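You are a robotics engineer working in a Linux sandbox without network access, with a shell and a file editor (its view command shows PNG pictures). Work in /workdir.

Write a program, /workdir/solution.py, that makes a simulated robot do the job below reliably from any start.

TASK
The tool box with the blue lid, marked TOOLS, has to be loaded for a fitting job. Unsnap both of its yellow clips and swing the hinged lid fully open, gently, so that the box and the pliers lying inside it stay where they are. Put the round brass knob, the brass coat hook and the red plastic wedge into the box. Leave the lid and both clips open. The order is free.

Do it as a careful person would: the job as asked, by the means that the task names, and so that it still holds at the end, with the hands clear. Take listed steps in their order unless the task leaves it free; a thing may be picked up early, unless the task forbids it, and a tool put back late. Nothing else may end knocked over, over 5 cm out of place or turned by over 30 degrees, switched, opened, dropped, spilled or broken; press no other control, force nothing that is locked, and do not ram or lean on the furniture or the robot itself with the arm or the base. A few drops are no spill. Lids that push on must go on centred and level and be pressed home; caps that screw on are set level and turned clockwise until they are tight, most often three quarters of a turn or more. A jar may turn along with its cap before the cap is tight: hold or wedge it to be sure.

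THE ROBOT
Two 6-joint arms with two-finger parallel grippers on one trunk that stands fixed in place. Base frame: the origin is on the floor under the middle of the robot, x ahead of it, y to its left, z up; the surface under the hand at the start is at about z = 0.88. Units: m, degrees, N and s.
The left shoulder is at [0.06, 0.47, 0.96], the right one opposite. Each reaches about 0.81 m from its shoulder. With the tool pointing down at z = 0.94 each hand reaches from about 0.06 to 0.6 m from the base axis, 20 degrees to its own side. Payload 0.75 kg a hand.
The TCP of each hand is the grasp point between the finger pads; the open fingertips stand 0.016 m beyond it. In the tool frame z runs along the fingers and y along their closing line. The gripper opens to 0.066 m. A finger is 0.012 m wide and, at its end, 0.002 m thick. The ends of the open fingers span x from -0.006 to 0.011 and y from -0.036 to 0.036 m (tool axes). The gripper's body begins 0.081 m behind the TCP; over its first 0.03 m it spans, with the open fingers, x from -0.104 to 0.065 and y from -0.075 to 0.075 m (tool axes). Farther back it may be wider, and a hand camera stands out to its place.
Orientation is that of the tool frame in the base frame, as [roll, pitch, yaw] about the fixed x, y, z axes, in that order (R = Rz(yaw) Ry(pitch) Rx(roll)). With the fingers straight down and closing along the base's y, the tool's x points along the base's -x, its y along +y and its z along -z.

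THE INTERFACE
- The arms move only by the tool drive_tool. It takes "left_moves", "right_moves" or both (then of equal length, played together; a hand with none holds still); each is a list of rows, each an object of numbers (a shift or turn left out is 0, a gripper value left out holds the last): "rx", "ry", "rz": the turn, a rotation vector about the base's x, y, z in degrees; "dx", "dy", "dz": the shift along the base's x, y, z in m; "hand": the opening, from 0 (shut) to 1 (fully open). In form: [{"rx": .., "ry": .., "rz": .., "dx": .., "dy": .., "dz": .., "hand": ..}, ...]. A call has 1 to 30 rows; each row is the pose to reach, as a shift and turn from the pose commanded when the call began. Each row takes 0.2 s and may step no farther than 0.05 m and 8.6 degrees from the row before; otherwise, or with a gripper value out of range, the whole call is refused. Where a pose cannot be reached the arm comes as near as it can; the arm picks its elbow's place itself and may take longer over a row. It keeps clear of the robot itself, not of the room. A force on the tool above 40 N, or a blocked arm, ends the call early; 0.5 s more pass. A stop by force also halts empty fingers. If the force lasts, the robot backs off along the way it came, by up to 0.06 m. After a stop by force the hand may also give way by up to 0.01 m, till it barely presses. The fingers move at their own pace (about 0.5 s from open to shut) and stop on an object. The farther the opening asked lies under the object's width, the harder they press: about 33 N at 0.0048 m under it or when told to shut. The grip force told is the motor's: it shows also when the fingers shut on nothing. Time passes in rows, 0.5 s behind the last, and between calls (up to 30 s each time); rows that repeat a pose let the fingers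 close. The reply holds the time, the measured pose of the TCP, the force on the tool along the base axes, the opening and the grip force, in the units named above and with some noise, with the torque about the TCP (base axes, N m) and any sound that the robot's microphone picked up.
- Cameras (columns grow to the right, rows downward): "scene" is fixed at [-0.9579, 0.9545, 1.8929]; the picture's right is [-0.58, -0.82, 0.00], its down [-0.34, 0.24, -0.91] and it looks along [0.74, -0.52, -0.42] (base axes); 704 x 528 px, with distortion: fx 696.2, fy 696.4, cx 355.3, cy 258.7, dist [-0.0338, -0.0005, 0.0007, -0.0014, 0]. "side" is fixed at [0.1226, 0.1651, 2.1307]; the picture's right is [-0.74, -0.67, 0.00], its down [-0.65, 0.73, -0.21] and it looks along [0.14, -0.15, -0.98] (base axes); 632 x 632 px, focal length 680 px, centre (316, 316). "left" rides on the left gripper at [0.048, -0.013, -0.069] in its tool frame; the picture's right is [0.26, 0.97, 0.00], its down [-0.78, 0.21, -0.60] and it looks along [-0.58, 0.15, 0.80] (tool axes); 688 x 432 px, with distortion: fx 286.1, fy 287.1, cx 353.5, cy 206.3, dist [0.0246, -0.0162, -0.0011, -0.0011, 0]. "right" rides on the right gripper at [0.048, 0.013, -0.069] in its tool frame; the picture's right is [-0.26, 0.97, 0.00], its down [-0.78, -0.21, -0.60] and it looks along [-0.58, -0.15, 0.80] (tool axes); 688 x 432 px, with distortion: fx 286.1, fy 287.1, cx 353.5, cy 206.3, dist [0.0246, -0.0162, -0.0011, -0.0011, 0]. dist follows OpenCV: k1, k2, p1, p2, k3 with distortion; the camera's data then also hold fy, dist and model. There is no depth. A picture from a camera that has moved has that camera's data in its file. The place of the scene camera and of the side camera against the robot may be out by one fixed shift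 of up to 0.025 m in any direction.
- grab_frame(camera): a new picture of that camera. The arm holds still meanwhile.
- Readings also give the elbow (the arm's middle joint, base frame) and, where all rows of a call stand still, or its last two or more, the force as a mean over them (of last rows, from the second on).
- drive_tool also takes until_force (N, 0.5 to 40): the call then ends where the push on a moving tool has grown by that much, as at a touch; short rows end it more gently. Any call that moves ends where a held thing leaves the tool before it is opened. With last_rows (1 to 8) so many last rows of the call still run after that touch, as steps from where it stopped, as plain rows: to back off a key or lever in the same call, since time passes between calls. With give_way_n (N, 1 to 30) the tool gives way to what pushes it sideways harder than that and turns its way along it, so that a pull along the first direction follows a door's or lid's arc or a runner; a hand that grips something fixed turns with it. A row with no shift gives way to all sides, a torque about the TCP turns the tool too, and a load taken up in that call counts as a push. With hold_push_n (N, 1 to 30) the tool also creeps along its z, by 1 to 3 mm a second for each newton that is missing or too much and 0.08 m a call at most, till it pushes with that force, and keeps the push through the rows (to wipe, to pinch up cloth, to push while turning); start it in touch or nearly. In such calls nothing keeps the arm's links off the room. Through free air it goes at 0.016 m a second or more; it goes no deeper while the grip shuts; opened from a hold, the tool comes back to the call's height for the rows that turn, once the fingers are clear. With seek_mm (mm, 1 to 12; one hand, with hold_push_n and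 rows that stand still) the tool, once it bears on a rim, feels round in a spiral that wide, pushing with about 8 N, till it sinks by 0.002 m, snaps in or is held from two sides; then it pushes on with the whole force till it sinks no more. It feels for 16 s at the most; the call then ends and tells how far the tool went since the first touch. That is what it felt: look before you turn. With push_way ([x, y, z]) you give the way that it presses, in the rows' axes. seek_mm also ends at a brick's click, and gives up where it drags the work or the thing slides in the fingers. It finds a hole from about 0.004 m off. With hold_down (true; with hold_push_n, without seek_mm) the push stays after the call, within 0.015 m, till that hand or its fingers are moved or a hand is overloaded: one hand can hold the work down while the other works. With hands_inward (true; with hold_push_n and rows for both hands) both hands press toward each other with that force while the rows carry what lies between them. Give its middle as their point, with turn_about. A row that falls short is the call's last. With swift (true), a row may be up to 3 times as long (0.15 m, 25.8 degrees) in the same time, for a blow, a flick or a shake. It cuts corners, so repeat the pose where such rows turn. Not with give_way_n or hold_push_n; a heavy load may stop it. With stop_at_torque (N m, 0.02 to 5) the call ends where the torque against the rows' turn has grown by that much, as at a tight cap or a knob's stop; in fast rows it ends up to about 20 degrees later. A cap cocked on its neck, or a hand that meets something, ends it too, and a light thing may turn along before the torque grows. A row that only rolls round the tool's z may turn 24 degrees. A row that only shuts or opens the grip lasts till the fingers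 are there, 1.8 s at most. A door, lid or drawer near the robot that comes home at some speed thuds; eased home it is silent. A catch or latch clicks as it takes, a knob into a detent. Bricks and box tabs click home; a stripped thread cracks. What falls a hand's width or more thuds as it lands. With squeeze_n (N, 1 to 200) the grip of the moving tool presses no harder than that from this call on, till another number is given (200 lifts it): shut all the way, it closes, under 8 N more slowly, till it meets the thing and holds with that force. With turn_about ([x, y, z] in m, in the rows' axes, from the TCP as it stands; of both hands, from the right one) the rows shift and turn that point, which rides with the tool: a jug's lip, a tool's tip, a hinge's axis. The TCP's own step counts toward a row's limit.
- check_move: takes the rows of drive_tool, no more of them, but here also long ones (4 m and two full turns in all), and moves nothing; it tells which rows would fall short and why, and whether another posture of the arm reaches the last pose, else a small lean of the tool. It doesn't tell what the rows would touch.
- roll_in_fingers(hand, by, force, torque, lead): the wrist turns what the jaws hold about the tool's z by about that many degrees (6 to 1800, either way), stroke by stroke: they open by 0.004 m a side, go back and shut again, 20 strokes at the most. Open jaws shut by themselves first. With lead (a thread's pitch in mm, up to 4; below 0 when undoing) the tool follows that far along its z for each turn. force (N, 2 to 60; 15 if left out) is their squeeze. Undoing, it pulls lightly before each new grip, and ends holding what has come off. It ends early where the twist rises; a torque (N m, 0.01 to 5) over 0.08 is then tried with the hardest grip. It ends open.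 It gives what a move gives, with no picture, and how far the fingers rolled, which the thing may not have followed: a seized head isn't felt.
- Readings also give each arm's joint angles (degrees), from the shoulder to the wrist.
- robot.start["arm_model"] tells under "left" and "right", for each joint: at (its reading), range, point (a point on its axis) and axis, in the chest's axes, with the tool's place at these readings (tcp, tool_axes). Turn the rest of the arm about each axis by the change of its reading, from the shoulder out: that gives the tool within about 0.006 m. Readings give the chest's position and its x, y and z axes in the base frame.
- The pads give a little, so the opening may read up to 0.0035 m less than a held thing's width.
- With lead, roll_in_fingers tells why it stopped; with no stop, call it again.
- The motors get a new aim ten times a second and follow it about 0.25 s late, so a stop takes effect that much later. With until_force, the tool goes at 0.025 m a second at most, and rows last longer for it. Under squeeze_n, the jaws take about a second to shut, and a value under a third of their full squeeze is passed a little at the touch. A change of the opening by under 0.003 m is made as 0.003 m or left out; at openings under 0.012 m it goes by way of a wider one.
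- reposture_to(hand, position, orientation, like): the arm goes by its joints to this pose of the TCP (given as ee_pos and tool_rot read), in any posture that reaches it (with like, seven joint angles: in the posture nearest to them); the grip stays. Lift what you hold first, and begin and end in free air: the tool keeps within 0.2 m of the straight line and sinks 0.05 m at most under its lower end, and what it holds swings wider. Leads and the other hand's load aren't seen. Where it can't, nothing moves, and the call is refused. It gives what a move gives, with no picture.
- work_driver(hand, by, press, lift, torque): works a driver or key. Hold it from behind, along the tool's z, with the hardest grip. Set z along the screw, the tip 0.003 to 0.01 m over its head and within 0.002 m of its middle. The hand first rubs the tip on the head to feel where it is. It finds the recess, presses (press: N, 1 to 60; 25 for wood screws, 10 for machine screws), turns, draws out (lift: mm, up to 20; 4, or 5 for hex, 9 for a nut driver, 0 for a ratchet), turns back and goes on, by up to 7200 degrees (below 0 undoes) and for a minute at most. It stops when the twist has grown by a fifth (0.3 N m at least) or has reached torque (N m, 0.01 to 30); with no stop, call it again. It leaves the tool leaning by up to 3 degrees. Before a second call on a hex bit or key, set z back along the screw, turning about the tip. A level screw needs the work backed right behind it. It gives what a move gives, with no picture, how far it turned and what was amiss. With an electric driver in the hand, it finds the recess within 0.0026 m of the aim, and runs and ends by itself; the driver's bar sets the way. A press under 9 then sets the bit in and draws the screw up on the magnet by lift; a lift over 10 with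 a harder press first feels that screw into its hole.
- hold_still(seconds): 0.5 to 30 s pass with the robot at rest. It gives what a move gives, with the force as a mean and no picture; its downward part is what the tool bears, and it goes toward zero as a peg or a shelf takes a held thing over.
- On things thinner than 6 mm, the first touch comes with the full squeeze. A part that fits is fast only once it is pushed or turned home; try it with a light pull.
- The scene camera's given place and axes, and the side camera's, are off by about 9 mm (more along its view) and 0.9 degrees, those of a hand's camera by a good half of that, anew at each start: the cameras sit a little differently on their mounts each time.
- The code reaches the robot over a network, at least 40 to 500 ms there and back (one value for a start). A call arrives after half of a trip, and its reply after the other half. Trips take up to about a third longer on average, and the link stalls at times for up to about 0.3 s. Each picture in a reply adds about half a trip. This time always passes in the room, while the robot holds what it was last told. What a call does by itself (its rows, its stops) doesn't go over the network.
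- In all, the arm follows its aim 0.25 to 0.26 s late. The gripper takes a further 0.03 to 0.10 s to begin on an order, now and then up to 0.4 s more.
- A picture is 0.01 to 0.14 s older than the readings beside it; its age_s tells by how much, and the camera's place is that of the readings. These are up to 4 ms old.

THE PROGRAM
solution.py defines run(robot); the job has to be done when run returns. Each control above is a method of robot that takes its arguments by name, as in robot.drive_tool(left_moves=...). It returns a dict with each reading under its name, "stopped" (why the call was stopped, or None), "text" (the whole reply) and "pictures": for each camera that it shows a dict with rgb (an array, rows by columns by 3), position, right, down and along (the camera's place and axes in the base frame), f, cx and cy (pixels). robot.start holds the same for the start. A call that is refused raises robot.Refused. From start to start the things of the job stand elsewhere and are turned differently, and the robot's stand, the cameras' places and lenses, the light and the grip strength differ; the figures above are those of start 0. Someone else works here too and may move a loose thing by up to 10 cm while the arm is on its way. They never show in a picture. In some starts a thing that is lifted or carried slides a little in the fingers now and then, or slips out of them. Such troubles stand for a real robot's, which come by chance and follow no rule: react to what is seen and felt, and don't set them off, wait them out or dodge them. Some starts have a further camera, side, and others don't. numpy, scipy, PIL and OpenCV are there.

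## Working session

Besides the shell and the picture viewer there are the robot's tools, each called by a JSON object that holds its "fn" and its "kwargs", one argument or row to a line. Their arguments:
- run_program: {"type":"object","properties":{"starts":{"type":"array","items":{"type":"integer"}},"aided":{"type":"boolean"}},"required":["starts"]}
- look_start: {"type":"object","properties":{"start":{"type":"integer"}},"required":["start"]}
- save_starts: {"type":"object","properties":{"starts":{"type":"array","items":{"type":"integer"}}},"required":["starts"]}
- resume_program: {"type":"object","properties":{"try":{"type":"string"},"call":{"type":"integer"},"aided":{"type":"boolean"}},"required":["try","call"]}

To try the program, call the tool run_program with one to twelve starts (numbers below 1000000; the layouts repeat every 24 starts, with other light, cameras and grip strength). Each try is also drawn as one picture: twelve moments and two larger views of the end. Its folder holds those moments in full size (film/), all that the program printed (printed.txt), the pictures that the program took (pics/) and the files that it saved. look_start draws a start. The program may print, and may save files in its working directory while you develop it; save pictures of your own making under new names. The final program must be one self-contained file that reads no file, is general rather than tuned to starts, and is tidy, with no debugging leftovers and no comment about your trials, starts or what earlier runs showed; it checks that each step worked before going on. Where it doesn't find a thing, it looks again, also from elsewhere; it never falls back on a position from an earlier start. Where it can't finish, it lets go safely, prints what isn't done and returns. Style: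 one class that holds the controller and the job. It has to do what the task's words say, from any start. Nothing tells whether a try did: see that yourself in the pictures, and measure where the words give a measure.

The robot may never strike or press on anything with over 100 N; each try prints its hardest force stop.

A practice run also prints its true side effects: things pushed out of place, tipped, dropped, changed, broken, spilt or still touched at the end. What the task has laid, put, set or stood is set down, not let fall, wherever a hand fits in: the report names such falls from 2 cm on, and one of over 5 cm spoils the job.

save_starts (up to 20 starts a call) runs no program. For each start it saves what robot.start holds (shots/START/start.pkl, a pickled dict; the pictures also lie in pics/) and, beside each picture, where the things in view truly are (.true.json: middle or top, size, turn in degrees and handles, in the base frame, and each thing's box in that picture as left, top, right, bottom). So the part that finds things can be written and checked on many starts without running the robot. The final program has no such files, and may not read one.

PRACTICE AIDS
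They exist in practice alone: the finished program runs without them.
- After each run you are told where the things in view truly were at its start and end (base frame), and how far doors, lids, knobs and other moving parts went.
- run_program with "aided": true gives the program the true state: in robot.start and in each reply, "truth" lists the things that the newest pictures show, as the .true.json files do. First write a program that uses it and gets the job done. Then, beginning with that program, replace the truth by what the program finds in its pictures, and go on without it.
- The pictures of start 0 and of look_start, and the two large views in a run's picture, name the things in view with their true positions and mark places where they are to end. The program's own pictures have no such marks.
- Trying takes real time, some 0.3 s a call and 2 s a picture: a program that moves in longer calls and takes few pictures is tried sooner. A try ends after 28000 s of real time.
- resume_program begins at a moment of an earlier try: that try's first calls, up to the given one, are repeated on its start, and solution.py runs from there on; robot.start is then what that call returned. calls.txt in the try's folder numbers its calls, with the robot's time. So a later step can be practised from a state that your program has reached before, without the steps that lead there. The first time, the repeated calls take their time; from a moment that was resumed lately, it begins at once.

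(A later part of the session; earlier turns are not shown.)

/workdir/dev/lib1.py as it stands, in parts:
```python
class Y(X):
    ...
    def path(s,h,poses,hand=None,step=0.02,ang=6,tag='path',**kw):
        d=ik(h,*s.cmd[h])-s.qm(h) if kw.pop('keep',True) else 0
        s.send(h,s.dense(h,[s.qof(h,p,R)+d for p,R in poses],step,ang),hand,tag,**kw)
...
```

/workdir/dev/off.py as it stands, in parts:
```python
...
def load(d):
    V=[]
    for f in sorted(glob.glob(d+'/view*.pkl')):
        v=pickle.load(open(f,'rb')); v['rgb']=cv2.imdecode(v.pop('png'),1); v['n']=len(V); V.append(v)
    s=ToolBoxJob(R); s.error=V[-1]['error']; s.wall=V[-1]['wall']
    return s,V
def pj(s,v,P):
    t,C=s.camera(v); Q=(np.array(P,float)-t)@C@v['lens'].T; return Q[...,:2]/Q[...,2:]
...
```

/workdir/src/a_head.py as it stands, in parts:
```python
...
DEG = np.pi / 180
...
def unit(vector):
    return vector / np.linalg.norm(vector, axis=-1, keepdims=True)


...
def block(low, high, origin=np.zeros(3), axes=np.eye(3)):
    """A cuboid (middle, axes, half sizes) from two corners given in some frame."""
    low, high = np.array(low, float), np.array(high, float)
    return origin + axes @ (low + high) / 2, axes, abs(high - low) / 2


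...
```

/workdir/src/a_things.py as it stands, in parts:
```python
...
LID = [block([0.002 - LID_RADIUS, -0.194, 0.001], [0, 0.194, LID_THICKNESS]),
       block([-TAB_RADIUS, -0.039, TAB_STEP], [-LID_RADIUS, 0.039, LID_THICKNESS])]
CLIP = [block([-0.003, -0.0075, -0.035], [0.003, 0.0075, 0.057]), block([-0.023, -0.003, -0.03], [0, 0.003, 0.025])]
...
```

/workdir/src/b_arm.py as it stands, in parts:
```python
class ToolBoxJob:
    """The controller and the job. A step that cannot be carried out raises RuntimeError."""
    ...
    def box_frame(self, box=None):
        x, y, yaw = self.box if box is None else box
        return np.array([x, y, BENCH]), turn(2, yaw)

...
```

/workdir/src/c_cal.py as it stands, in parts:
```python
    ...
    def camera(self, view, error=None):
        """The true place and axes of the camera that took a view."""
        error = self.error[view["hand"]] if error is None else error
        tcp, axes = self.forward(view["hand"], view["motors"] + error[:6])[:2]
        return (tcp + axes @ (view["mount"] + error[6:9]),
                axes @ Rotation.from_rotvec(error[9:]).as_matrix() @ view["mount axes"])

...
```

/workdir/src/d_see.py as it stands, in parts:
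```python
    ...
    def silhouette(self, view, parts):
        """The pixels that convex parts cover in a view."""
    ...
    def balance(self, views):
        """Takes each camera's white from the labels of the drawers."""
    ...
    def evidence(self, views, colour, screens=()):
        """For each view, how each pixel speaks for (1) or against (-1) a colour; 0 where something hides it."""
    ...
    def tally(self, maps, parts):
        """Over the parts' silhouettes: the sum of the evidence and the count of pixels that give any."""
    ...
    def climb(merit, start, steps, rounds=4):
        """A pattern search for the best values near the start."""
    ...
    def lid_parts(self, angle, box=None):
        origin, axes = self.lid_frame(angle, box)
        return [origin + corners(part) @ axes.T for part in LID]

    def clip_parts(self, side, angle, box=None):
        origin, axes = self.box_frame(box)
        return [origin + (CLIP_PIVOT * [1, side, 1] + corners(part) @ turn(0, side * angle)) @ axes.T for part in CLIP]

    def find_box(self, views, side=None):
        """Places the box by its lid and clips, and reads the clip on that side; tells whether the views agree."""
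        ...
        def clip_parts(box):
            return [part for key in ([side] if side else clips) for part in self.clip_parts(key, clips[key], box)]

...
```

```bash
cd /workdir; cat src/c_cal.py src/d_see.py
```

```text
    # ---------------------------------------------------------------- cameras

    def view(self, hand, picture=None):
        """A picture of a hand camera, freed of distortion, with the camera's nominal place on the tool."""
        picture = picture or self.robot.grab_frame(camera=hand)["pictures"][hand]
        lens = np.array([[picture["f"], 0, picture["cx"]], [0, picture.get("fy", picture["f"]), picture["cy"]], Z])
        rgb = np.ascontiguousarray(picture["rgb"], np.uint8)
        maps = cv2.initUndistortRectifyMap(lens, np.array(picture.get("dist", [0.0] * 5)), None, lens,
                                           rgb.shape[1::-1], cv2.CV_32FC1)
        motors = self.motors(hand)
        tcp, axes = self.forward(hand, motors)[:2]
        return {"hand": hand, "motors": motors, "lens": lens, "opening": self.width(hand),
                "rgb": cv2.remap(rgb, *maps, cv2.INTER_CUBIC, borderMode=cv2.BORDER_REPLICATE),
                "mount": (picture["position"] - tcp) @ axes,
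                "mount axes": axes.T @ frame(np.array(picture["along"]), np.array(picture["right"]))}

    def camera(self, view, error=None):
        """The true place and axes of the camera that took a view."""
        error = self.error[view["hand"]] if error is None else error
        tcp, axes = self.forward(view["hand"], view["motors"] + error[:6])[:2]
        return (tcp + axes @ (view["mount"] + error[6:9]),
                axes @ Rotation.from_rotvec(error[9:]).as_matrix() @ view["mount axes"])

    @staticmethod
    def matches(views):
        """Features that two views share: the views' numbers and the two rays in camera axes."""
        sift, features, shared = cv2.SIFT_create(900, contrastThreshold=0.02), [], []
        for view in views:
            grey = cv2.cvtColor(view["rgb"], cv2.COLOR_RGB2GRAY)
            bright = cv2.medianBlur(grey, 9) > 0.35 * np.percentile(grey, 95)
            points, looks = sift.detectAndCompute(grey, cv2.erode(bright.astype(np.uint8), np.ones((7, 7))))
            if len(points) > 20:
                pixels = np.array([(*point.pt, 1) for point in points]) - [0.25, 0.25, 0]
                features.append((unit(pixels @ np.linalg.inv(view["lens"]).T), np.sqrt(looks / looks.sum(1)[:, None])))
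            else:
                features.append(None)
        for i, j in itertools.combinations([k for k, found in enumerate(features) if found], 2):
            unlike = 1 - features[i][1] @ features[j][1].T
            best, two = unlike.argmin(1), np.partition(unlike, 1, axis=1)[:, :2]
            good = (unlike.argmin(0)[best] == np.arange(len(best))) & (two[:, 0] < 0.6 * two[:, 1])
            shared.append(np.c_[np.tile([i, j], (good.sum(), 1)), features[i][0][good], features[j][0][best[good]]])
        shared = np.vstack(shared)
        return shared[:, :2].astype(int).T, shared[:, 2:].reshape(-1, 2, 3).transpose(1, 0, 2)

    def calibrate(self, views):
        """Finds each arm's errors, such that the rays of shared features meet, and the drawer fronts."""
        pairs, rays = self.matches(views)
        spread = np.tile(ERROR_SPREAD, 2)

        def meet(scaled):
            errors = dict(zip(HANDS, (scaled * spread).reshape(2, 12)))
            places, axes = map(np.array, zip(*(self.camera(view, errors[view["hand"]]) for view in views)))
            (a, b), base = apply(axes[pairs], rays), places[pairs[1]] - places[pairs[0]]
            normal = np.cross(a, b)
            miss = (normal * base).sum(1) / np.sqrt((np.cross(a, base) ** 2 + np.cross(b, base) ** 2).sum(1) + 1e-9)
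            depths = [(np.cross(base, ray) * normal).sum(1) / ((normal ** 2).sum(1) + 1e-9) for ray in (b, a)]
            return miss, np.array(depths), places[pairs[0]] + depths[0][:, None] * a

        scaled = np.zeros(24)
        for tolerance in np.geomspace(3 * DEG, 0.07 * DEG, 22):
            miss, depths, points = meet(scaled)
            near = (depths.min(0) > 0.1) & (depths.max(0) < 1.0) & (points[:, 2] > BENCH - 0.1)
            weight = near / (tolerance * (1 + (miss / (2 * tolerance)) ** 2)) * 0.4
            slope = np.array([meet(scaled + 1e-4 * e)[0] - miss for e in np.eye(24)]).T / 1e-4 * weight[:, None]
            information = slope.T @ slope + np.eye(24)
            scaled -= np.linalg.solve(information, slope.T @ (miss * weight) + scaled)
        self.error = dict(zip(HANDS, (scaled * spread).reshape(2, 12)))
        good = near & (abs(miss) < 3 * tolerance)
        upright = points[good & (points[:, 2] > BENCH + 0.02), 0]
        self.report = (good.sum(), near.sum(), np.sqrt(np.diag(np.linalg.inv(information))).round(2))
        self.wall = np.median(upright) - 0.024
        return good.sum() > 400

    def survey(self):
        """Looks round with both hands, which also calibrates them."""
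        views = [self.view(hand, self.state["pictures"][hand]) for hand in HANDS]
        for posture in SURVEY:
            self.drive({hand: [posture * MIRROR[hand]] for hand in HANDS}, FULL_OPENING)
            views += [self.view(hand) for hand in HANDS]
        self.drive({hand: [REST] for hand in HANDS})
        if not self.calibrate(views):
            raise RuntimeError("the cameras could not be calibrated")
        self.balance(views)
        return views

    def look(self, target, way, distance, hands=None):
        """A view of a point, along about that way and from that far or somewhat more; None if no arm gets one."""
        for hand in hands or sorted(HANDS, key=lambda hand: abs(self.shoulder[hand][1] - target[1])):
            ways, far = unit(unit(way) + self.random.normal(0, 0.25, (2000, 3))), self.random.uniform(0, 0.14, 2000)
            axes = frame(ways, self.random.normal(size=(2000, 3)))
            tcps = target - (distance + far)[:, None] * (axes @ [-0.15, 0, 1])
            postures, eyes = self.inverse(hand, tcps, axes), tcps + axes @ [0.048, 0, -0.069]
            sight = eyes[:, None] + (target - eyes)[:, None] * np.linspace(0, 0.88, 24)[:, None]
            cost = 3 * np.arccos(ways @ unit(way)) + 15 * far + 0.4 * np.linalg.norm(postures - self.posture(hand), axis=1)
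            usable = np.flatnonzero(self.slack(postures) > 4 * DEG)
            usable = usable[self.clearance(hand, postures[usable], self.room_blocks() + self.box_blocks()) > 0.03]
            usable = usable[distance_to(self.box_blocks(), sight[usable]).min(1) > 0.01]
            if len(usable):
                self.travel(hand, postures[usable[cost[usable].argmin()]])
                return self.view(hand)
        return None

    # ---------------------------------------------------------------- seeing

    def silhouette(self, view, parts):
        """The pixels that convex parts cover in a view."""
        if "place" not in view:
            view["place"], axes = self.camera(view)
            view["projection"] = axes @ view["lens"].T
        mask = np.zeros(view["rgb"].shape[:2], np.uint8)
        for part in parts:
            points = (part - view["place"]) @ view["projection"]
            ahead = points[:, 2] > 0.01
            if not ahead.all():
                front, back = points[ahead, None], points[~ahead]
                cut = front + (back - front) * (front[..., 2:] - 0.01) / (front - back)[..., 2:]
                points = np.vstack([points[ahead], cut.reshape(-1, 3)])
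            if len(points):
                outline = cv2.convexHull((16 * points[:, :2] / points[:, 2:]).astype(np.int32))
                cv2.fillConvexPoly(mask, outline, 1, shift=4)
        return mask

    def fingers(self, view):
        tcp, axes = self.forward(view["hand"], view["motors"] + self.error[view["hand"]][:6])[:2]
        finger = np.vstack([grid((-0.009, 0.013), (-0.003, 0.005), (TIP + 0.003,)),
                            grid((-0.009, 0.022), (-0.003, 0.051), (-0.075,))]) + Y * view["opening"] / 2
        return [tcp + finger * [1, side, 1] @ axes.T for side in (1, -1)]

    def drawer_fronts(self):
        return grid((self.wall + 0.02, 3), (-3, 3), (BENCH, 3))

    @staticmethod
    def chroma(view):
        red, green, blue = np.moveaxis(np.log(cv2.GaussianBlur(view["rgb"].astype(np.float32), (0, 0), 0.8) + 8), -1, 0)
        return np.dstack([red - green, blue - green])

    def balance(self, views):
        """Takes each camera's white from the labels of the drawers."""
        labels = grid((self.wall,), (-0.6, 0.4), (BENCH + 0.05, BENCH + 0.45))
        for hand in HANDS:
            samples = []
            for view in (view for view in views if view["hand"] == hand):
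                dimmest = view["rgb"].min(2)
                shown = (self.silhouette(view, [labels]) > 0) & (view["rgb"].max(2) < 250)
                samples.append(self.chroma(view)[shown & (dimmest > 0.6 * np.percentile(dimmest, 99))])
            self.white[hand] = np.median(np.vstack(samples), axis=0)

    def evidence(self, views, colour, screens=()):
        """For each view, how each pixel speaks for (1) or against (-1) a colour; 0 where something hides it."""
        maps = []
        for view in views:
            chroma = self.chroma(view) - self.white[view["hand"]]
            tests = [(chroma @ np.float32(weights) - threshold) / soft for *weights, threshold, soft in COLOURS[colour]]
            hidden = self.silhouette(view, [*screens, *self.fingers(view)])
            maps.append((view, np.clip(np.min(tests, axis=0), -1, 1) * (1 - hidden)))
        return maps

    def tally(self, maps, parts):
        """Over the parts' silhouettes: the sum of the evidence and the count of pixels that give any."""
        total = count = 0.0
        for view, evidence in maps:
            mask = self.silhouette(view, parts)
            left, top, width, height = cv2.boundingRect(mask)
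            covered = evidence[top:top + height, left:left + width] * mask[top:top + height, left:left + width]
            total, count = total + covered.sum(), count + np.count_nonzero(covered)
        return total, count

    def agreement(self, maps, parts, least=60):
        """From -1 to 1: how well the pixels under the parts have their colour; near 0 if too few show."""
        total, count = self.tally(maps, parts)
        return total / max(count, least)

    @staticmethod
    def peaks(maps, height, size, count, low=(0.15, -1.0), high=(0.75, 0.8)):
        """The places on a level where the views agree best on a patch of about that size."""
        xs, ys = np.arange(low[0], high[0], 0.004), np.arange(low[1], high[1], 0.004)
        points = np.dstack([*np.meshgrid(xs, ys, indexing="ij"), np.full((len(xs), len(ys)), height)])
        total, seen = np.zeros((2, len(xs), len(ys)), np.float32)
        for view, evidence in maps:
            pixels = ((points - view["place"]) @ view["projection"]).astype(np.float32)
            pixels = np.where(pixels[..., 2:] > 0.01, pixels[..., :2] / np.maximum(pixels[..., 2:], 0.01), -9)
            level = cv2.dilate(cv2.remap(evidence, pixels, None, cv2.INTER_LINEAR), np.ones((3, 3)))
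            total, seen = total + level, seen + (level != 0)
        patches = cv2.GaussianBlur(np.maximum(total / (seen + 0.5), 0), (0, 0), size / 0.012)
        tops = np.argwhere((patches == cv2.dilate(patches, np.ones((11, 11)))) & (patches > 0.02))
        return [points[i, j, :2] for i, j in sorted(tops, key=lambda top: -patches[tuple(top)])[:count]]

    @staticmethod
    def climb(merit, start, steps, rounds=4):
        """A pattern search for the best values near the start."""
        best, value = np.array(start, float), merit(start)
        for moves in (np.diag(steps) / 2 ** k for k in range(rounds)):
            for _ in range(8):
                before = value
                for move in (*moves, *-moves):
                    tried = merit(best + move)
                    if tried > value:
                        best, value = best + move, tried
                if value == before:
                    break
        return best, value

    def lid_parts(self, angle, box=None):
        origin, axes = self.lid_frame(angle, box)
        return [origin + corners(part) @ axes.T for part in LID]

    def clip_parts(self, side, angle, box=None):
        origin, axes = self.box_frame(box)
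        return [origin + (CLIP_PIVOT * [1, side, 1] + corners(part) @ turn(0, side * angle)) @ axes.T for part in CLIP]

    def find_box(self, views, side=None):
        """Places the box by its lid and clips, and reads the clip on that side; tells whether the views agree."""
        blue, yellow = self.evidence(views, "blue"), self.evidence(views, "yellow")
        starts = [(*spot, 0) for spot in self.peaks(blue, BENCH + HEIGHT, 0.2, 1)] if self.box is None else [self.box]
        clips = dict(self.clips)

        def clip_parts(box):
            return [part for key in ([side] if side else clips) for part in self.clip_parts(key, clips[key], box)]

        def merit(box):
            return self.tally(blue, self.lid_parts(self.lid, box))[0] + 2 * self.tally(yellow, clip_parts(box))[0]

        for box in starts:
            for _ in range(2):
                if side:
                    clips[side] = self.best_angle(yellow, lambda angle: self.clip_parts(side, angle, box))
                box = self.climb(merit, box, [0.016, 0.016, 4 * DEG], 6)[0]
            self.report = self.agreement(blue, self.lid_parts(self.lid, box)), self.agreement(yellow, clip_parts(box), 600)
            if (self.agreement(blue, self.lid_parts(self.lid, box)) > 0.6
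                    and self.agreement(yellow, clip_parts(box), 600) > (0.3 if side else -0.3)):
                self.box, self.clips = box, clips
                return True
        return False

    def best_angle(self, maps, parts):
        return max(np.arange(0, 105) * DEG, key=lambda angle: self.tally(maps, parts(angle))[0])

    def find_cups(self, views):
        self.cups = []
        for colour in ("blue", "yellow"):
            maps = self.evidence(views, colour, self.screens())
            for place in self.peaks(maps, BENCH + 0.05, 0.1, 2):
                place = self.climb(lambda at: self.tally(maps, [CUP[0] + [*at, BENCH]])[0], place, [0.016, 0.016])[0]
                if self.agreement(maps, [CUP[0] + [*place, BENCH]], 1) > -0.3:
                    self.cups.append(place)
                    break

    def screens(self):
        """Whatever hides the bench or the floor of the box."""
        return ([self.drawer_fronts()] + [corners(cuboid, 0.004) for cuboid in self.box_blocks()]
                + [CUP[0] * 1.2 + [*place, BENCH - 0.006] for place in self.cups])

    def in_box(self, place):
        origin, axes = self.box_frame()
        x, y = (place[:2] - origin[:2]) @ axes[:2, :2]
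        return abs(x) < HALF_DEPTH and abs(y) < HALF_LENGTH

    def thing_frame(self, place):
        return np.array([*place[:2], BENCH + WALL * self.in_box(place)]), turn(2, place[2])

    def thing_parts(self, name, rest, place):
        origin, axes = self.thing_frame(np.asarray(place))
        return [origin + part @ axes.T for part in THINGS[name][1][rest][0]]

    def thing_blocks(self, name):
        rest, place = self.found[name]
        return [block(part.min(0), part.max(0), *self.thing_frame(place)) for part in THINGS[name][1][rest][0]]

    def bulk(self, name):
        """Points all over the cuboid round a thing, in its own frame."""
        points = np.vstack(THINGS[name][1][self.found[name][0]][0])
        return grid(*map(np.linspace, points.min(0), points.max(0), (5, 3, 2)))

    def fit_thing(self, maps, name, spot):
        """How much a thing can explain near a spot, with its way of lying and its place."""
        fits = []
        for rest, (parts, _) in enumerate(THINGS[name][1]):
            def merit(place):
                return self.tally(maps, self.thing_parts(name, rest, place))[0]

            middle = np.mean([part.mean(0) for part in parts], axis=0)
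            rough = [self.climb(merit, (*(spot - (turn(2, yaw) @ middle)[:2]), yaw), [0.01, 0.01, 12 * DEG], 2)
                     for yaw in np.arange(0, 360, 24) * DEG]
            place, value = self.climb(merit, max(rough, key=lambda fit: fit[1])[0], [0.002, 0.002, 3 * DEG], 3)
            fits.append((value * (0.92 if rest else 1), name, rest, place))
        return max(fits, key=lambda fit: fit[0])

    def shows(self, maps, name, rest, place, share):
        """Whether a view shows at least that share of a thing at that place, and from near enough."""
        (view, evidence), parts = maps[0], self.thing_parts(name, rest, place)
        points = (np.vstack(parts) - view["place"]) @ view["projection"]
        pixels = points[:, :2] / np.maximum(points[:, 2:], 0.01)
        framed = ((pixels > 0) & (pixels < evidence.shape[::-1])).all(1).mean()
        total, count = self.tally(maps, parts)
        self.report = name, rest, round(total / max(count, 1), 2), round(framed * count / max(self.silhouette(view, parts).sum(), 1), 2)
        return (points[:, 2].max() < 0.42 and framed * count > share * self.silhouette(view, parts).sum()
                and total > (0.1 if self.in_box(place) else 0.55) * count)

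    def thing_evidence(self, views, name):
        others = [corners(cuboid, 0.004) for other in self.found if other != name for cuboid in self.thing_blocks(other)]
        return self.evidence(views, THINGS[name][0], self.screens() + others)

    def recognise(self, view, name):
        """Notes what a view clearly shows of a thing's colour; returns the spots that it leaves unclear."""
        maps, unclear = self.thing_evidence([view], name), []
        for spot in self.peaks(maps, BENCH + 0.008, 0.04, 3):
            if name not in self.found:
                fits = [self.fit_thing(maps, other, spot) for other in THINGS if THINGS[other][0] == THINGS[name][0]
                        and (other == name or other not in self.found or not self.in_box(self.found[other][1]))]
                _, best, rest, place = max(fits, key=lambda fit: fit[0])
                if self.shows(maps, best, rest, place, 0.8):
                    self.found[best] = rest, place
                else:
                    unclear.append(spot)
        return unclear

    def track(self, hand, name):
        """Corrects a thing's place from a new view; tells whether it is still about where it was."""
        maps, (rest, before) = self.thing_evidence([self.view(hand)], name), self.found[name]
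        spin = 0 if THINGS[name][1][rest][1][5] else 3 * DEG
        place = self.climb(lambda at: self.tally(maps, self.thing_parts(name, rest, at))[0], before, [0.003, 0.003, spin])[0]
        if not self.shows(maps, name, rest, place, 0.4):
            return False
        self.found[name] = rest, place
        return np.linalg.norm((place - before) * [1, 1, 0.06]) < 0.015

    def locate(self, name, spots=()):
        """Finds a thing: where it was last, at the given spots, or else anywhere on the bench or in the box."""
        spots = [*([self.found.pop(name)[1][:2]] if name in self.found else []), *spots]
        wider = [*grid(self.wall - np.array([0.26, 0.09]), np.arange(-0.75, 0.6, 0.16)),
                 *(self.box[:2] + grid((0.02,), (-0.12, 0, 0.12)))]
        wider.sort(key=lambda spot: np.linalg.norm(spot - [*spots, self.box[:2]][0]))
        tried = []
        while spots or wider:
            spot, distance = (spots.pop(0), 0.1) if spots else (wider.pop(0), 0.22)
            if distance < 0.2:
                if sum(np.linalg.norm(spot - earlier) < 0.03 for earlier in tried) > 1 or len(tried) > 12:
                    continue
                tried.append(spot)
            view = self.look(np.r_[spot, BENCH + 0.012], -Z, distance)
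            if view:
                spots += self.recognise(view, name)
            if name in self.found:
                return
        raise RuntimeError(f"the {name} was not found")
```

```bash
cd /workdir; cat src/e_plan.py; cat dev/off.py
```

```text
    # ---------------------------------------------------------------- planning

    def strain(self, hand, name, tcps, tools, opening):
        """The price of paths, on which a thing is handled, for coming near the joint limits or anything else."""
        paths, blocks = self.inverse(hand, tcps, tools), self.room_blocks(without=name) + self.box_blocks()
        cost = price((8 * DEG - self.slack(paths).min(1)) / (6.5 * DEG), abs(np.diff(paths, axis=1)).max((1, 2)))
        usable = cost < BARRED + 4
        gap = self.clearance(hand, paths[usable].reshape(-1, 6), blocks, opening, tips_down=True)
        cost[usable] += price((0.022 - gap.reshape(-1, paths.shape[1]).min(1)) / 0.016)
        return cost + 3 * BARRED * ~usable

    def holds(self, hand, name, place=None, press=False):
        """The ways to grasp a thing, or to press on it, the cheapest first; TCP and tool axes are in its frame."""
        rest, place = self.found[name][0], self.found[name][1] if place is None else place
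        x, y, height, tips, width, is_round, top = THINGS[name][1][rest][1]
        if press:
            height, tips, width = top, top, 0.0
        spin, tilt = DEG * grid(range(0, 360, 20 if is_round or press else 180), range(-50, 51, 5)).T
        tools = turn(2, spin) @ turn(1, tilt) @ DOWN
        depth = (height - tips - 0.006 * abs(np.sin(tilt))) / np.cos(tilt)
        tcps = [x, y, height] + (depth - TIP)[:, None] * tools[..., 2]
        origin, axes = self.thing_frame(place)
        points = origin + (tcps[:, None] - tools[:, None, :, 2] * [[0], [APPROACH]]) @ axes.T
        cost = self.strain(hand, name, points, (axes @ tools)[:, None], 0 if press else FULL_OPENING) + 0.3 * abs(tilt)
        loads = (self.bulk(name) - tcps[:, None]) @ tools
        return [{"price": cost[i], "hand": hand, "tilt": tilt[i], "tcp": tcps[i], "axes": tools[i], "width": width,
                 "load": loads[i]} for i in np.argsort(cost) if cost[i] < BARRED]

    def landing(self, name, holds):
        """The best of the holds for setting a thing down on a free spot in the box, with the way up from there."""
        if not holds:
            return {"price": 9 * BARRED}
        hand, width, (origin, axes) = holds[0]["hand"], holds[0]["width"], self.box_frame()
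        blocks, middle = self.room_blocks(without=name) + self.box_blocks(), self.bulk(name)[:, 2].mean()
        prices, tilts, loads = (np.array([hold[key] for hold in holds]) for key in ("price", "tilt", "load"))
        lowest = np.array([-0.075, -0.165, -2 * np.pi, -25 * DEG, -20 * DEG, 0])
        highest = np.array([0.075, 0.165, 2 * np.pi, 25 * DEG, 20 * DEG, 40 * DEG])

        def rate(chosen, values):
            x, y, yaw, pitch, roll, lean = values.T
            tool = turn(2, yaw) @ turn(0, roll) @ turn(1, tilts[chosen] + pitch) @ DOWN
            heights = (loads[chosen] @ flip(tool))[..., 2]
            tips = tool[:, 2] @ grid((-0.006, 0.006), (-width / 2, width / 2), (TIP,)).T
            hang = np.minimum(heights.min(1), tips.min(1))
            tcp = origin + np.c_[x, y, WALL + 0.002 - hang] @ axes.T
            rise = np.linspace(0, HEIGHT + 0.03, 5)[:, None]
            tcps = tcp[:, None] + rise * (tool[..., 2] / tool[:, 2:, 2])[:, None]
            leaning = (unit(np.cross(Z, self.shoulder[hand] - tcp)) * lean[:, None])[:, None] * [[0], [0], [0], [0.5], [1]]
            tools = Rotation.from_rotvec(leaning.reshape(-1, 3)).as_matrix().reshape(-1, 5, 3, 3) @ tool[:, None]
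            cost = prices[chosen] + self.strain(hand, name, tcps, tools, width + 2 * RELEASE)
            usable = cost < 3 * BARRED
            points = tcps[usable, :, None] + loads[chosen][usable, None] @ flip(tools[usable])
            points[:, 0, :, 2] = BENCH + 2 * WALL
            cost[usable] += price((0.015 - distance_to(blocks, points).min((1, 2))) / 0.014)
            drop = heights.mean(1) - hang - middle
            return cost + price(drop / 0.016, pitch ** 2 / 0.3, roll ** 2 / 0.2, lean / 2), tcps, tools

        odds = np.exp(prices.min() - prices)
        chosen = self.random.choice(len(holds), 5000, p=odds / odds.sum())
        values = self.random.uniform(lowest, highest, (5000, 6))
        for spread in (0.15, 0.1, 0.06, 0.04, 0.02, 0.01):
            best = np.argsort(rate(chosen, values)[0])[:int(400 * spread) + 4]
            copies = np.tile(best, 800 // len(best))
            varied = np.arange(len(copies)) >= len(best)
            noise = self.random.normal(0, spread, (len(copies), 6)) * [0.15, 0.15, 2, 1.3, 1, 1.4]
            chosen, values = chosen[copies], np.clip(values[copies] + varied[:, None] * noise, lowest, highest)
            swap = varied & (self.random.random(len(chosen)) < 0.4)
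            wanted = tilts[chosen[swap]] + self.random.normal(0, 2 * spread, swap.sum())
            chosen[swap] = (prices + 20 * abs(tilts - wanted[:, None])).argmin(1)
        cost, tcps, tools = rate(chosen, values)
        best = cost.argmin()
        self.report = values[best]
        return {"price": cost[best], "hold": holds[chosen[best]], "tcps": tcps[best], "axes": tools[best]}

    def shifting(self, name):
        """The best way to bring a thing to a handier place on the bench, carried or drawn by the fingertips."""
        place, bulk = self.found[name][1], self.bulk(name)
        blocks, front = self.room_blocks(without=name) + self.box_blocks(), min(place[0], self.box[0] - HALF_DEPTH - 0.06)
        length, way, spin = grid((0.05, 0.09, 0.14, 0.2), np.arange(0, 360, 30) * DEG, (0, 50 * DEG, -50 * DEG)).T
        shifts = np.c_[length * np.cos(way), length * np.sin(way), spin]
        places = place + shifts[:, None] * np.linspace(0, 1, 5)[:, None]
        origins, axes = places * [1, 1, 0] + Z * BENCH, turn(2, places[..., 2])
        gaps = distance_to(blocks, origins[:, :, None] + bulk @ flip(axes)).min(2)
        ends = places[:, -1]
        on_bench = (ends[:, 0] >= front) & (abs(ends[:, 1] - self.box[1]) <= max(abs(place[1] - self.box[1]), 0.45))
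        free = np.flatnonzero(on_bench & (gaps.min(1) >= min(gaps[0, 0] - 0.001, 0.008)) & (gaps[:, -1] > 0.015))
        moves = {}
        for hand, press in itertools.product(HANDS, (False, True)):
            for hold in self.holds(hand, name, press=press)[:20]:
                tcps, tools = (origins + axes @ hold["tcp"])[free], (axes @ hold["axes"])[free]
                cost = hold["price"] + self.strain(hand, name, tcps, tools, hold["width"]) + 4 * length[free]
                cost += press * (2 + BARRED * (spin[free] != 0))
                for i, *move in zip(free, cost, tcps, tools):
                    if move[0] < moves.get(i, {"price": BARRED})["price"]:
                        moves[i] = dict(zip(("price", "tcps", "axes"), move), hold=hold)
        plans = []
        for taker in HANDS:
            onward = {i: self.holds(taker, name, ends[i]) for i in moves}
            costs = {i: moves[i]["price"] + 3 * holds[0]["price"] for i, holds in onward.items() if holds}
            if costs:
                i = min(costs, key=costs.get)
                plans.append(dict(moves[i], price=moves[i]["price"] + self.landing(name, onward[i])["price"], end=ends[i]))
        return min(plans, key=lambda plan: plan["price"], default={"price": 9 * BARRED})
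import sys,pickle,glob,importlib.util,numpy as np,cv2
sys.path.insert(0,'/workdir/dev'); from mont import mont
np.set_printoptions(precision=4,suppress=True,linewidth=170)
src=''.join(open(f).read() for f in sorted(glob.glob('/workdir/src/*.py'))); exec(compile(src,'core','exec'))
class R: start=pickle.load(open('/workdir/shots/0/start.pkl','rb'))
def load(d):
    V=[]
    for f in sorted(glob.glob(d+'/view*.pkl')):
        v=pickle.load(open(f,'rb')); v['rgb']=cv2.imdecode(v.pop('png'),1); v['n']=len(V); V.append(v)
    s=ToolBoxJob(R); s.error=V[-1]['error']; s.wall=V[-1]['wall']
    return s,V
def pj(s,v,P):
    t,C=s.camera(v); Q=(np.array(P,float)-t)@C@v['lens'].T; return Q[...,:2]/Q[...,2:]
def rect(s,v,o,u,w,n,m):
    P=o+np.arange(n)[None,:,None]*u+np.arange(m)[:,None,None]*w
    return cv2.remap(v['rgb'],pj(s,v,P).astype('f'),None,cv2.INTER_CUBIC)
```

```bash
cd /workdir; cat > dev/q1.py <<'E'
import sys; sys.path.insert(0,'/workdir/dev')
from off import *
ims=[]
for d,n in (('runs/012_start1',23),('runs/012_start4',23)):
    s,V=load(d); v=V[n]; s.white=v['white']; t=v['truth']['tool box']; s.box=np.array([*t['centre'][:2],(t['yaw']+90)*DEG])
    tb=s.box.copy()
    im=cv2.resize(v['rgb'],None,fx=1.4,fy=1.4,interpolation=cv2.INTER_CUBIC)
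    def draw(parts,c):
        m=s.silhouette(v,parts); m=cv2.resize(m,None,fx=1.4,fy=1.4,interpolation=cv2.INTER_NEAREST)
        cv2.drawContours(im,cv2.findContours(m,cv2.RETR_LIST,cv2.CHAIN_APPROX_NONE)[0],-1,c,1)
    draw(s.lid_parts(0),(0,255,0)); draw(s.clip_parts(1,0),(0,255,0))
    s.find_box([v],1); print(v['tag'],(s.box-tb)*1000,s.camera(v)[0],tb)
    draw(s.lid_parts(0),(255,0,0)); draw(s.clip_parts(1,0),(255,0,0))
    ims.append(im)
cv2.imwrite('dev/m1.png',np.vstack(ims)[...,::-1])
E
OMP_NUM_THREADS=1 python3 dev/q1.py
```

```text
inspect_clip [ 6.     -3.5    15.2716] [0.1099 0.1069 1.177 ] [ 0.41  -0.059  0.   ]
locate [0. 0. 0.] [ 0.4121 -0.4719  1.1795] [0.41  0.073 0.   ]
```

View /workdir/dev/m1.png

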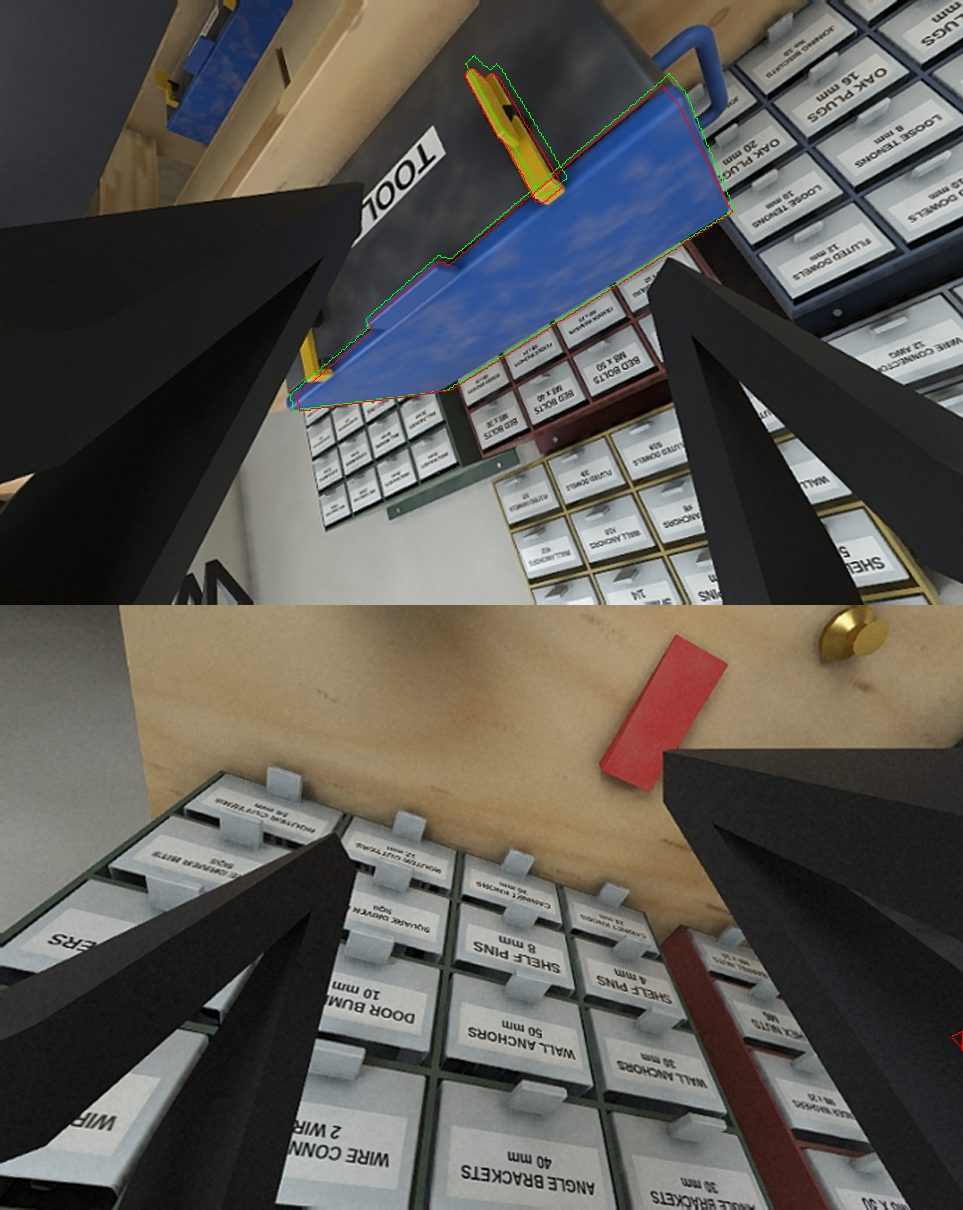

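```bash
cd /workdir; cat > dev/q2.py <<'E'
import sys; sys.path.insert(0,'/workdir/dev')
from off import *
for d in 'runs/012_start1 runs/012_start4 runs/010_start8 runs/010_start10 runs/011_start20 runs/011_start34 runs/011_start37'.split():
    s,V=load(d); s.balance(V[:20])
    for v in [V[:20]]+[[v] for v in V[20:] if 'clip' in v['tag']]:
        T=v[-1]['truth']; t=T['tool box']; tb=np.array([*t['centre'][:2],(t['yaw']+90)*DEG]); s.box=tb.copy()
        if v[0]['opening']<0.06: continue
        ang={1:T['tool box left latch']['now']*DEG,-1:T['tool box right latch']['now']*DEG} if 'tool box left latch' in T and 'tool box right latch' in T else {1:0,-1:0}
        blue,yellow=s.evidence(v,'blue'),s.evidence(v,'yellow')
        def merit(b):
            up=Z*(b[3] if len(b)>3 else 0)
            return s.tally(blue,[p+up for p in s.lid_parts(0,b[:3])])[0]+2*s.tally(yellow,[p+up for k in (1,-1) for p in s.clip_parts(k,abs(ang[k]),b[:3])])[0]
        b3=s.climb(merit,tb,[.016,.016,4*DEG],6)[0]
        eye=s.camera(v[0])[0]; ray=unit(np.r_[tb[0]-0.11,eye[1]*0+tb[1]+np.clip(eye[1]-tb[1],-.12,.12),1.04]-eye) if len(v)==1 else Z
        f=lambda p:np.array([p[0]+p[3]*ray[0],p[1]+p[3]*ray[1],p[2],p[3]*ray[2]])
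        b4=f(s.climb(lambda p:merit(f(p)),np.r_[b3,0],[.004,.004,1*DEG,.008],5)[0])
        sc=[1000,1000,1/DEG,1000]
        print(d[5:],v[0]['n'],v[0]['hand'][0],'elev',round(np.arcsin(-ray[2])/DEG),((b3-tb)*sc[:3]).round(1),((b4-np.r_[tb,0])*sc).round(1))
E
OMP_NUM_THREADS=1 timeout 500 python3 dev/q2.py
```

```text
012_start1 0 l elev -90 [-0.5 -6.5 -1. ] [-0.5 -6.  -0.8 -4. ]
012_start1 23 l elev 35 [ 4. -2.  1.] [ 4.  -2.   1.1 -0. ]
012_start1 24 l elev 31 [8.  0.  2.5] [11.7 -1.5  2.2 -2.6]
012_start1 25 l elev 36 [ 9.5 -1.5  2.2] [11.7 -2.2  2.1 -2.3]
012_start1 26 l elev 46 [ 3.  -9.  -0.8] [  6.2 -12.2  -1.2  -4.7]
012_start4 0 l elev -90 [0. 3. 0.] [ 0.   4.   0.2 -4. ]
012_start4 26 l elev 39 [6.  2.5 0.4] [3.  4.3 0.6 2.5]
012_start4 27 l elev 46 [ 4.   2.  -0.2] [3.7 3.5 0.2 1.4]
012_start4 28 l elev 39 [5. 2. 0.] [ 5.2  2.   0.  -0. ]
012_start4 29 l elev 42 [5.  3.5 0.1] [4.1 3.9 0.1 1.3]
010_start8 0 l elev -90 [ 2.  -3.5 -0.5] [ 2.  -2.  -0.2 -4. ]
010_start8 29 l elev 31 [ 6.5  0.  -0.2] [ 9.9  1.  -0.9 -2.1]
010_start8 31 l elev -22 [ 6.5 -3.5 -0.9] [10.1 -7.1 -2.9  3. ]
010_start8 32 r elev 60 [ 5.5 -3.5 -0.5] [ 4.2 -2.5 -0.1  3. ]
010_start8 34 r elev -20 [ 6. -4.  0.] [15.   1.7  0.   3.4]
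010_start10 0 l elev -90 [ 5.   2.  -0.1] [ 4.5  1.8 -0.4  2.5]
010_start10 29 l elev 21 [12.  0.  0.] [12.  -0.3 -0.1 -0. ]
010_start10 31 l elev -25 [3.  4.5 1. ] [12.4 -9.5 -1.3  5.9]
010_start10 32 r elev 34 [9.  0.  1.2] [7.8 0.  1.  0.8]
010_start10 34 r elev -19 [ -3. -16.  -2.] [11.   1.8  0.1  5.7]
011_start20 0 l elev -90 [ 3.5 -2.5  0. ] [ 2.5 -1.   0.  -4. ]
011_start20 29 l elev 54 [ 4.  -1.  -0.4] [ 4.  -1.  -0.3 -0. ]
011_start20 31 l elev -19 [ 6.  -5.  -1.1] [ 8.4 -7.1 -1.7  1.3]
011_start20 32 r elev 61 [ 4.  -3.   0.8] [ 3.8 -3.   0.7  0.9]
011_start20 34 r elev -21 [ 5.  -6.  -0.3] [10.1 -1.6  0.7  2.8]
011_start34 0 l elev -90 [ 4.   0.5 -0.1] [ 3.5  0.5 -0.2  1. ]
011_start34 30 l elev -23 [ 6.  -1.5 -0.5] [11.3 -9.7 -1.9  3.3]
011_start34 31 r elev 58 [ 4.5 -0.5  0.8] [0.2 2.3 0.8 6.7]
011_start34 33 r elev -21 [  0.  -12.   -1.3] [14.3 -0.9 -0.3  5.8]
011_start37 0 l elev -90 [ 1.  -2.  -0.5] [ 2.  -2.3 -0.4 -4. ]
011_start37 29 l elev 63 [ 2.5 -3.  -1. ] [ 1.  -2.8 -0.9  4. ]
011_start37 31 l elev -21 [ 3.  -1.  -0.1] [ 8.2 -7.  -1.6  2.9]
011_start37 32 r elev 53 [ 4.  -1.   0.8] [ 2.2 -1.3  0.9  2.4]
011_start37 34 r elev -19 [ 3.  -4.   0.2] [10.7  5.2  0.8  3. ]
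```

```bash
cd /workdir; cat > dev/q3.py <<'E'
import sys; sys.path.insert(0,'/workdir/dev')
from off import *
s,V=load('runs/012_start1')
for k,t in V[-1]['truth'].items():
    if 'tool box' in k: print(k,{a:b for a,b in t.items() if a not in('name','box')})
ims=[]
for d,n in (('runs/011_start20',29),('runs/011_start20',30),('runs/011_start37',32),('runs/011_start37',33),('runs/012_start4',27),('runs/012_start1',26)):
    s,V=load(d); v=V[n]; t=v['truth']['tool box']; s.box=np.array([*t['centre'][:2],(t['yaw']+90)*DEG]); side=1 if v['hand']=='left' else -1
    o,A=s.box_frame(); c=pj(s,v,o+A@[-0.12,side*0.12,0.13]); k=4 if v['opening']>0.06 else 2
    M=np.array([[k,0,240-k*c[0]],[0,k,240-k*c[1]]],'f'); im=cv2.warpAffine(v['rgb'],M,(480,480),flags=cv2.INTER_CUBIC)
    for p in s.clip_parts(side,0)+s.lid_parts(0):
        q=pj(s,v,p)@M[:,:2].T+M[:,2]
        for i in range(8):
            for b in(1,2,4):
                if not i&b: cv2.line(im,tuple(q[i].round().astype(int)),tuple(q[i|b].round().astype(int)),(0,255,0),1)
    ims.append(im)
cv2.imwrite('dev/m1.png',np.vstack([np.hstack(ims[:3]),np.hstack(ims[3:])])[...,::-1])
E
OMP_NUM_THREADS=1 timeout 500 python3 dev/q3.py
```

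```text
tool box left latch {'centre': [0.291, 0.059, 1.006], 'handles': [[0.28, 0.059, 1.0]], 'moves': 'turns', 'axis': [-1.0, 0.0, 0.0], 'pivot': [0.31, 0.059, 1.0], 'now': 0.0, 'shut_open': [0.0, 90.0]}
tool box right latch {'centre': [0.292, -0.181, 1.006], 'handles': [[0.281, -0.181, 1.0]], 'moves': 'turns', 'axis': [1.0, 0.0, 0.0], 'pivot': [0.311, -0.181, 1.0], 'now': 0.0, 'shut_open': [0.0, 90.0]}
tool box lid {'centre': [0.409, -0.06, 1.048], 'handles': [[0.295, -0.061, 1.052]], 'moves': 'turns', 'axis': [0.0, 1.0, 0.0], 'pivot': [0.514, -0.06, 1.04], 'now': -0.0, 'shut_open': [0.0, 100.0]}
tool box {'centre': [0.41, -0.06, 0.96], 'size': [0.49, 0.2, 0.16], 'yaw': -90.0, 'tilt': 0, 'foot_top_z': [0.88, 1.04], 'handles': [[0.409, 0.175, 0.992], [0.411, -0.295, 0.992]]}
```

View /workdir/dev/m1.png

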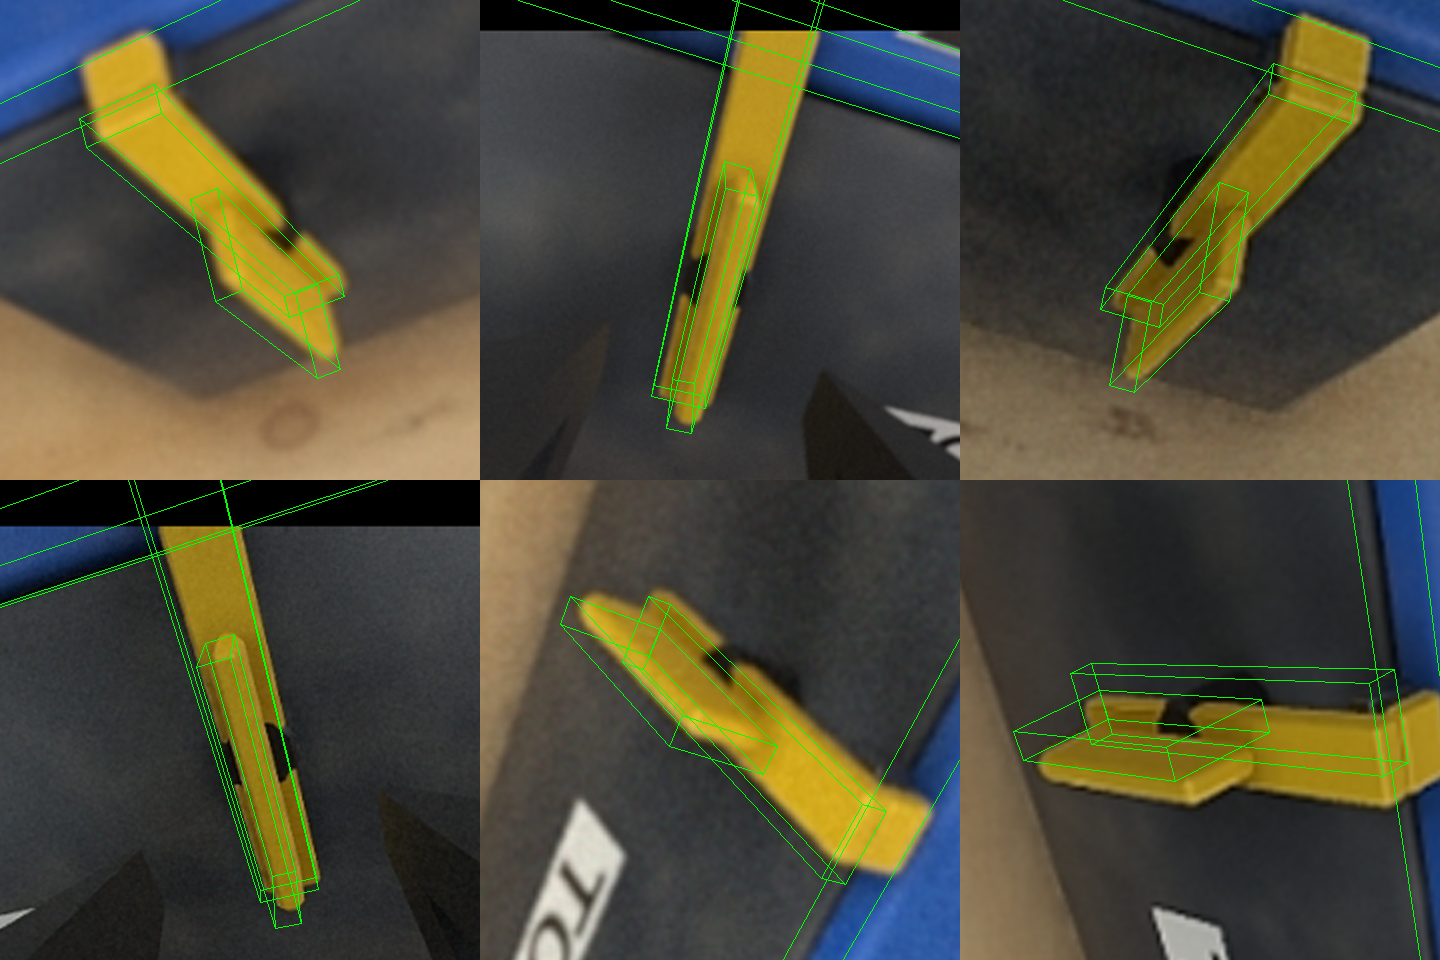

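```bash
cd /workdir; cat > dev/q4.py <<'E'
import sys; sys.path.insert(0,'/workdir/dev')
import off
from off import *
D=[]
for d in 'runs/012_start1 runs/012_start4 runs/010_start8 runs/010_start10 runs/011_start20 runs/011_start34 runs/011_start37'.split():
    s,V=load(d); s.balance(V[:20])
    for v in [v for v in V[20:] if 'clip' in v['tag']]:
        T=v['truth']; t=T['tool box']; tb=np.array([*t['centre'][:2],(t['yaw']+90)*DEG]); s.box=tb.copy()
        if v['opening']<0.06 or s.camera(v)[0][2]<1.1: continue
        side=1 if v['hand']=='left' else -1
        D.append([s,v,side,tb,s.evidence([v],'blue'),s.evidence([v],'yellow'),tb.copy(),d])
    del V
def setm(p):
    off.CLIP[:]=[block([p[0],-p[1],p[2]],[p[3],p[1],p[4]]),block([p[5],-p[6],p[7]],[0,p[6],p[8]]),block([p[0],-p[1],p[9]],[p[10],p[1],p[11]])]
    off.LID[:]=[block([p[12],-p[13],p[14]],[p[15],p[13],p[16]]),block([p[17],-p[18],p[19]],[p[12],p[18],p[16]])]
def merit(e,b): s,v,side,tb,bl,ye=e[:6]; return s.tally(bl,s.lid_parts(0,b))[0]+2*s.tally(ye,s.clip_parts(side,0,b))[0]
p=np.array([-.003,.0075,-.035,.003,.057,-.022,.003,-.029,.025,.057,.016,.061,-.206,.194,.001,0,.016,-.229,.039,.009])
for it in range(4):
    setm(p)
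    for e in D: e[6]=e[0].climb(lambda b:merit(e,b),e[6],[.004,.004,1*DEG],4)[0]
    E=np.array([(e[6]-e[3])*[1000,1000,1/DEG] for e in D]); print(E.mean(0),E.std(0),(p*1000).round(1))
    def tot(q): setm(q); return sum(merit(e,e[6]-[E[:,0].mean()/1000*(it<3),0,0]) for e in D)
    if it<3: p=ToolBoxJob.climb(tot,p,[.002]*len(p),3)[0]
for e,x in zip(D,E): print(e[7],e[1]['n'],x.round(1))
E
OMP_NUM_THREADS=1 timeout 550 python3 dev/q4.py
```

```text
[ 5.3529 -0.5882  0.5662] [2.1473 3.0256 0.5039] [  -3.     7.5  -35.     3.    57.   -22.     3.   -29.    25.    57.    16.    61.  -206.   194.     1.     0.    16.  -229.    39.     9. ]
[-0.0588 -0.5882  0.5662] [1.6439 3.0833 0.4679] [  -1.     5.5  -34.5    8.5   56.   -16.5    2.   -31.    22.    49.5   17.    54.  -201.   197.5    3.    -4.5   15.  -225.    39.    10. ]
[-0.0588 -0.5882  0.5294] [1.6528 3.0833 0.4898] [  -1.     5.5  -34.5    8.5   56.   -16.5    2.   -31.    23.    49.5   15.5   55.  -201.   197.5    3.    -4.5   15.  -225.    39.5   10. ]
[-0.2059 -0.6176  0.4485] [1.8235 3.1037 0.564 ] [  -1.     5.5  -33.     8.5   56.   -16.5    2.   -30.5   23.    49.5   15.5   55.  -201.   197.5    3.    -4.5   15.  -225.    39.5   10. ]
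runs/012_start1 23 [-3.5 -5.   0. ]
runs/012_start1 24 [-1.5 -4.   0.8]
runs/012_start1 25 [-1. -4.  1.]
runs/012_start1 26 [ 1.  -3.   1.8]
runs/012_start4 26 [0.  4.  0.9]
runs/012_start4 27 [0.5 4.  0.9]
runs/012_start4 28 [-1.5  4.   0.6]
runs/012_start4 29 [-1.   5.   0.6]
runs/010_start8 29 [1.  1.  0.5]
runs/010_start8 32 [ 0.  -3.  -0.5]
runs/010_start10 29 [5.  0.  0.5]
runs/010_start10 32 [2.  0.  0.8]
runs/011_start20 29 [-1.  -1.   0.1]
runs/011_start20 32 [-1.  -2.5  0.4]
runs/011_start34 31 [ 0.5 -2.  -0.6]
runs/011_start37 29 [-2.  -1.   0.1]
runs/011_start37 32 [-1.  -3.  -0.1]
```

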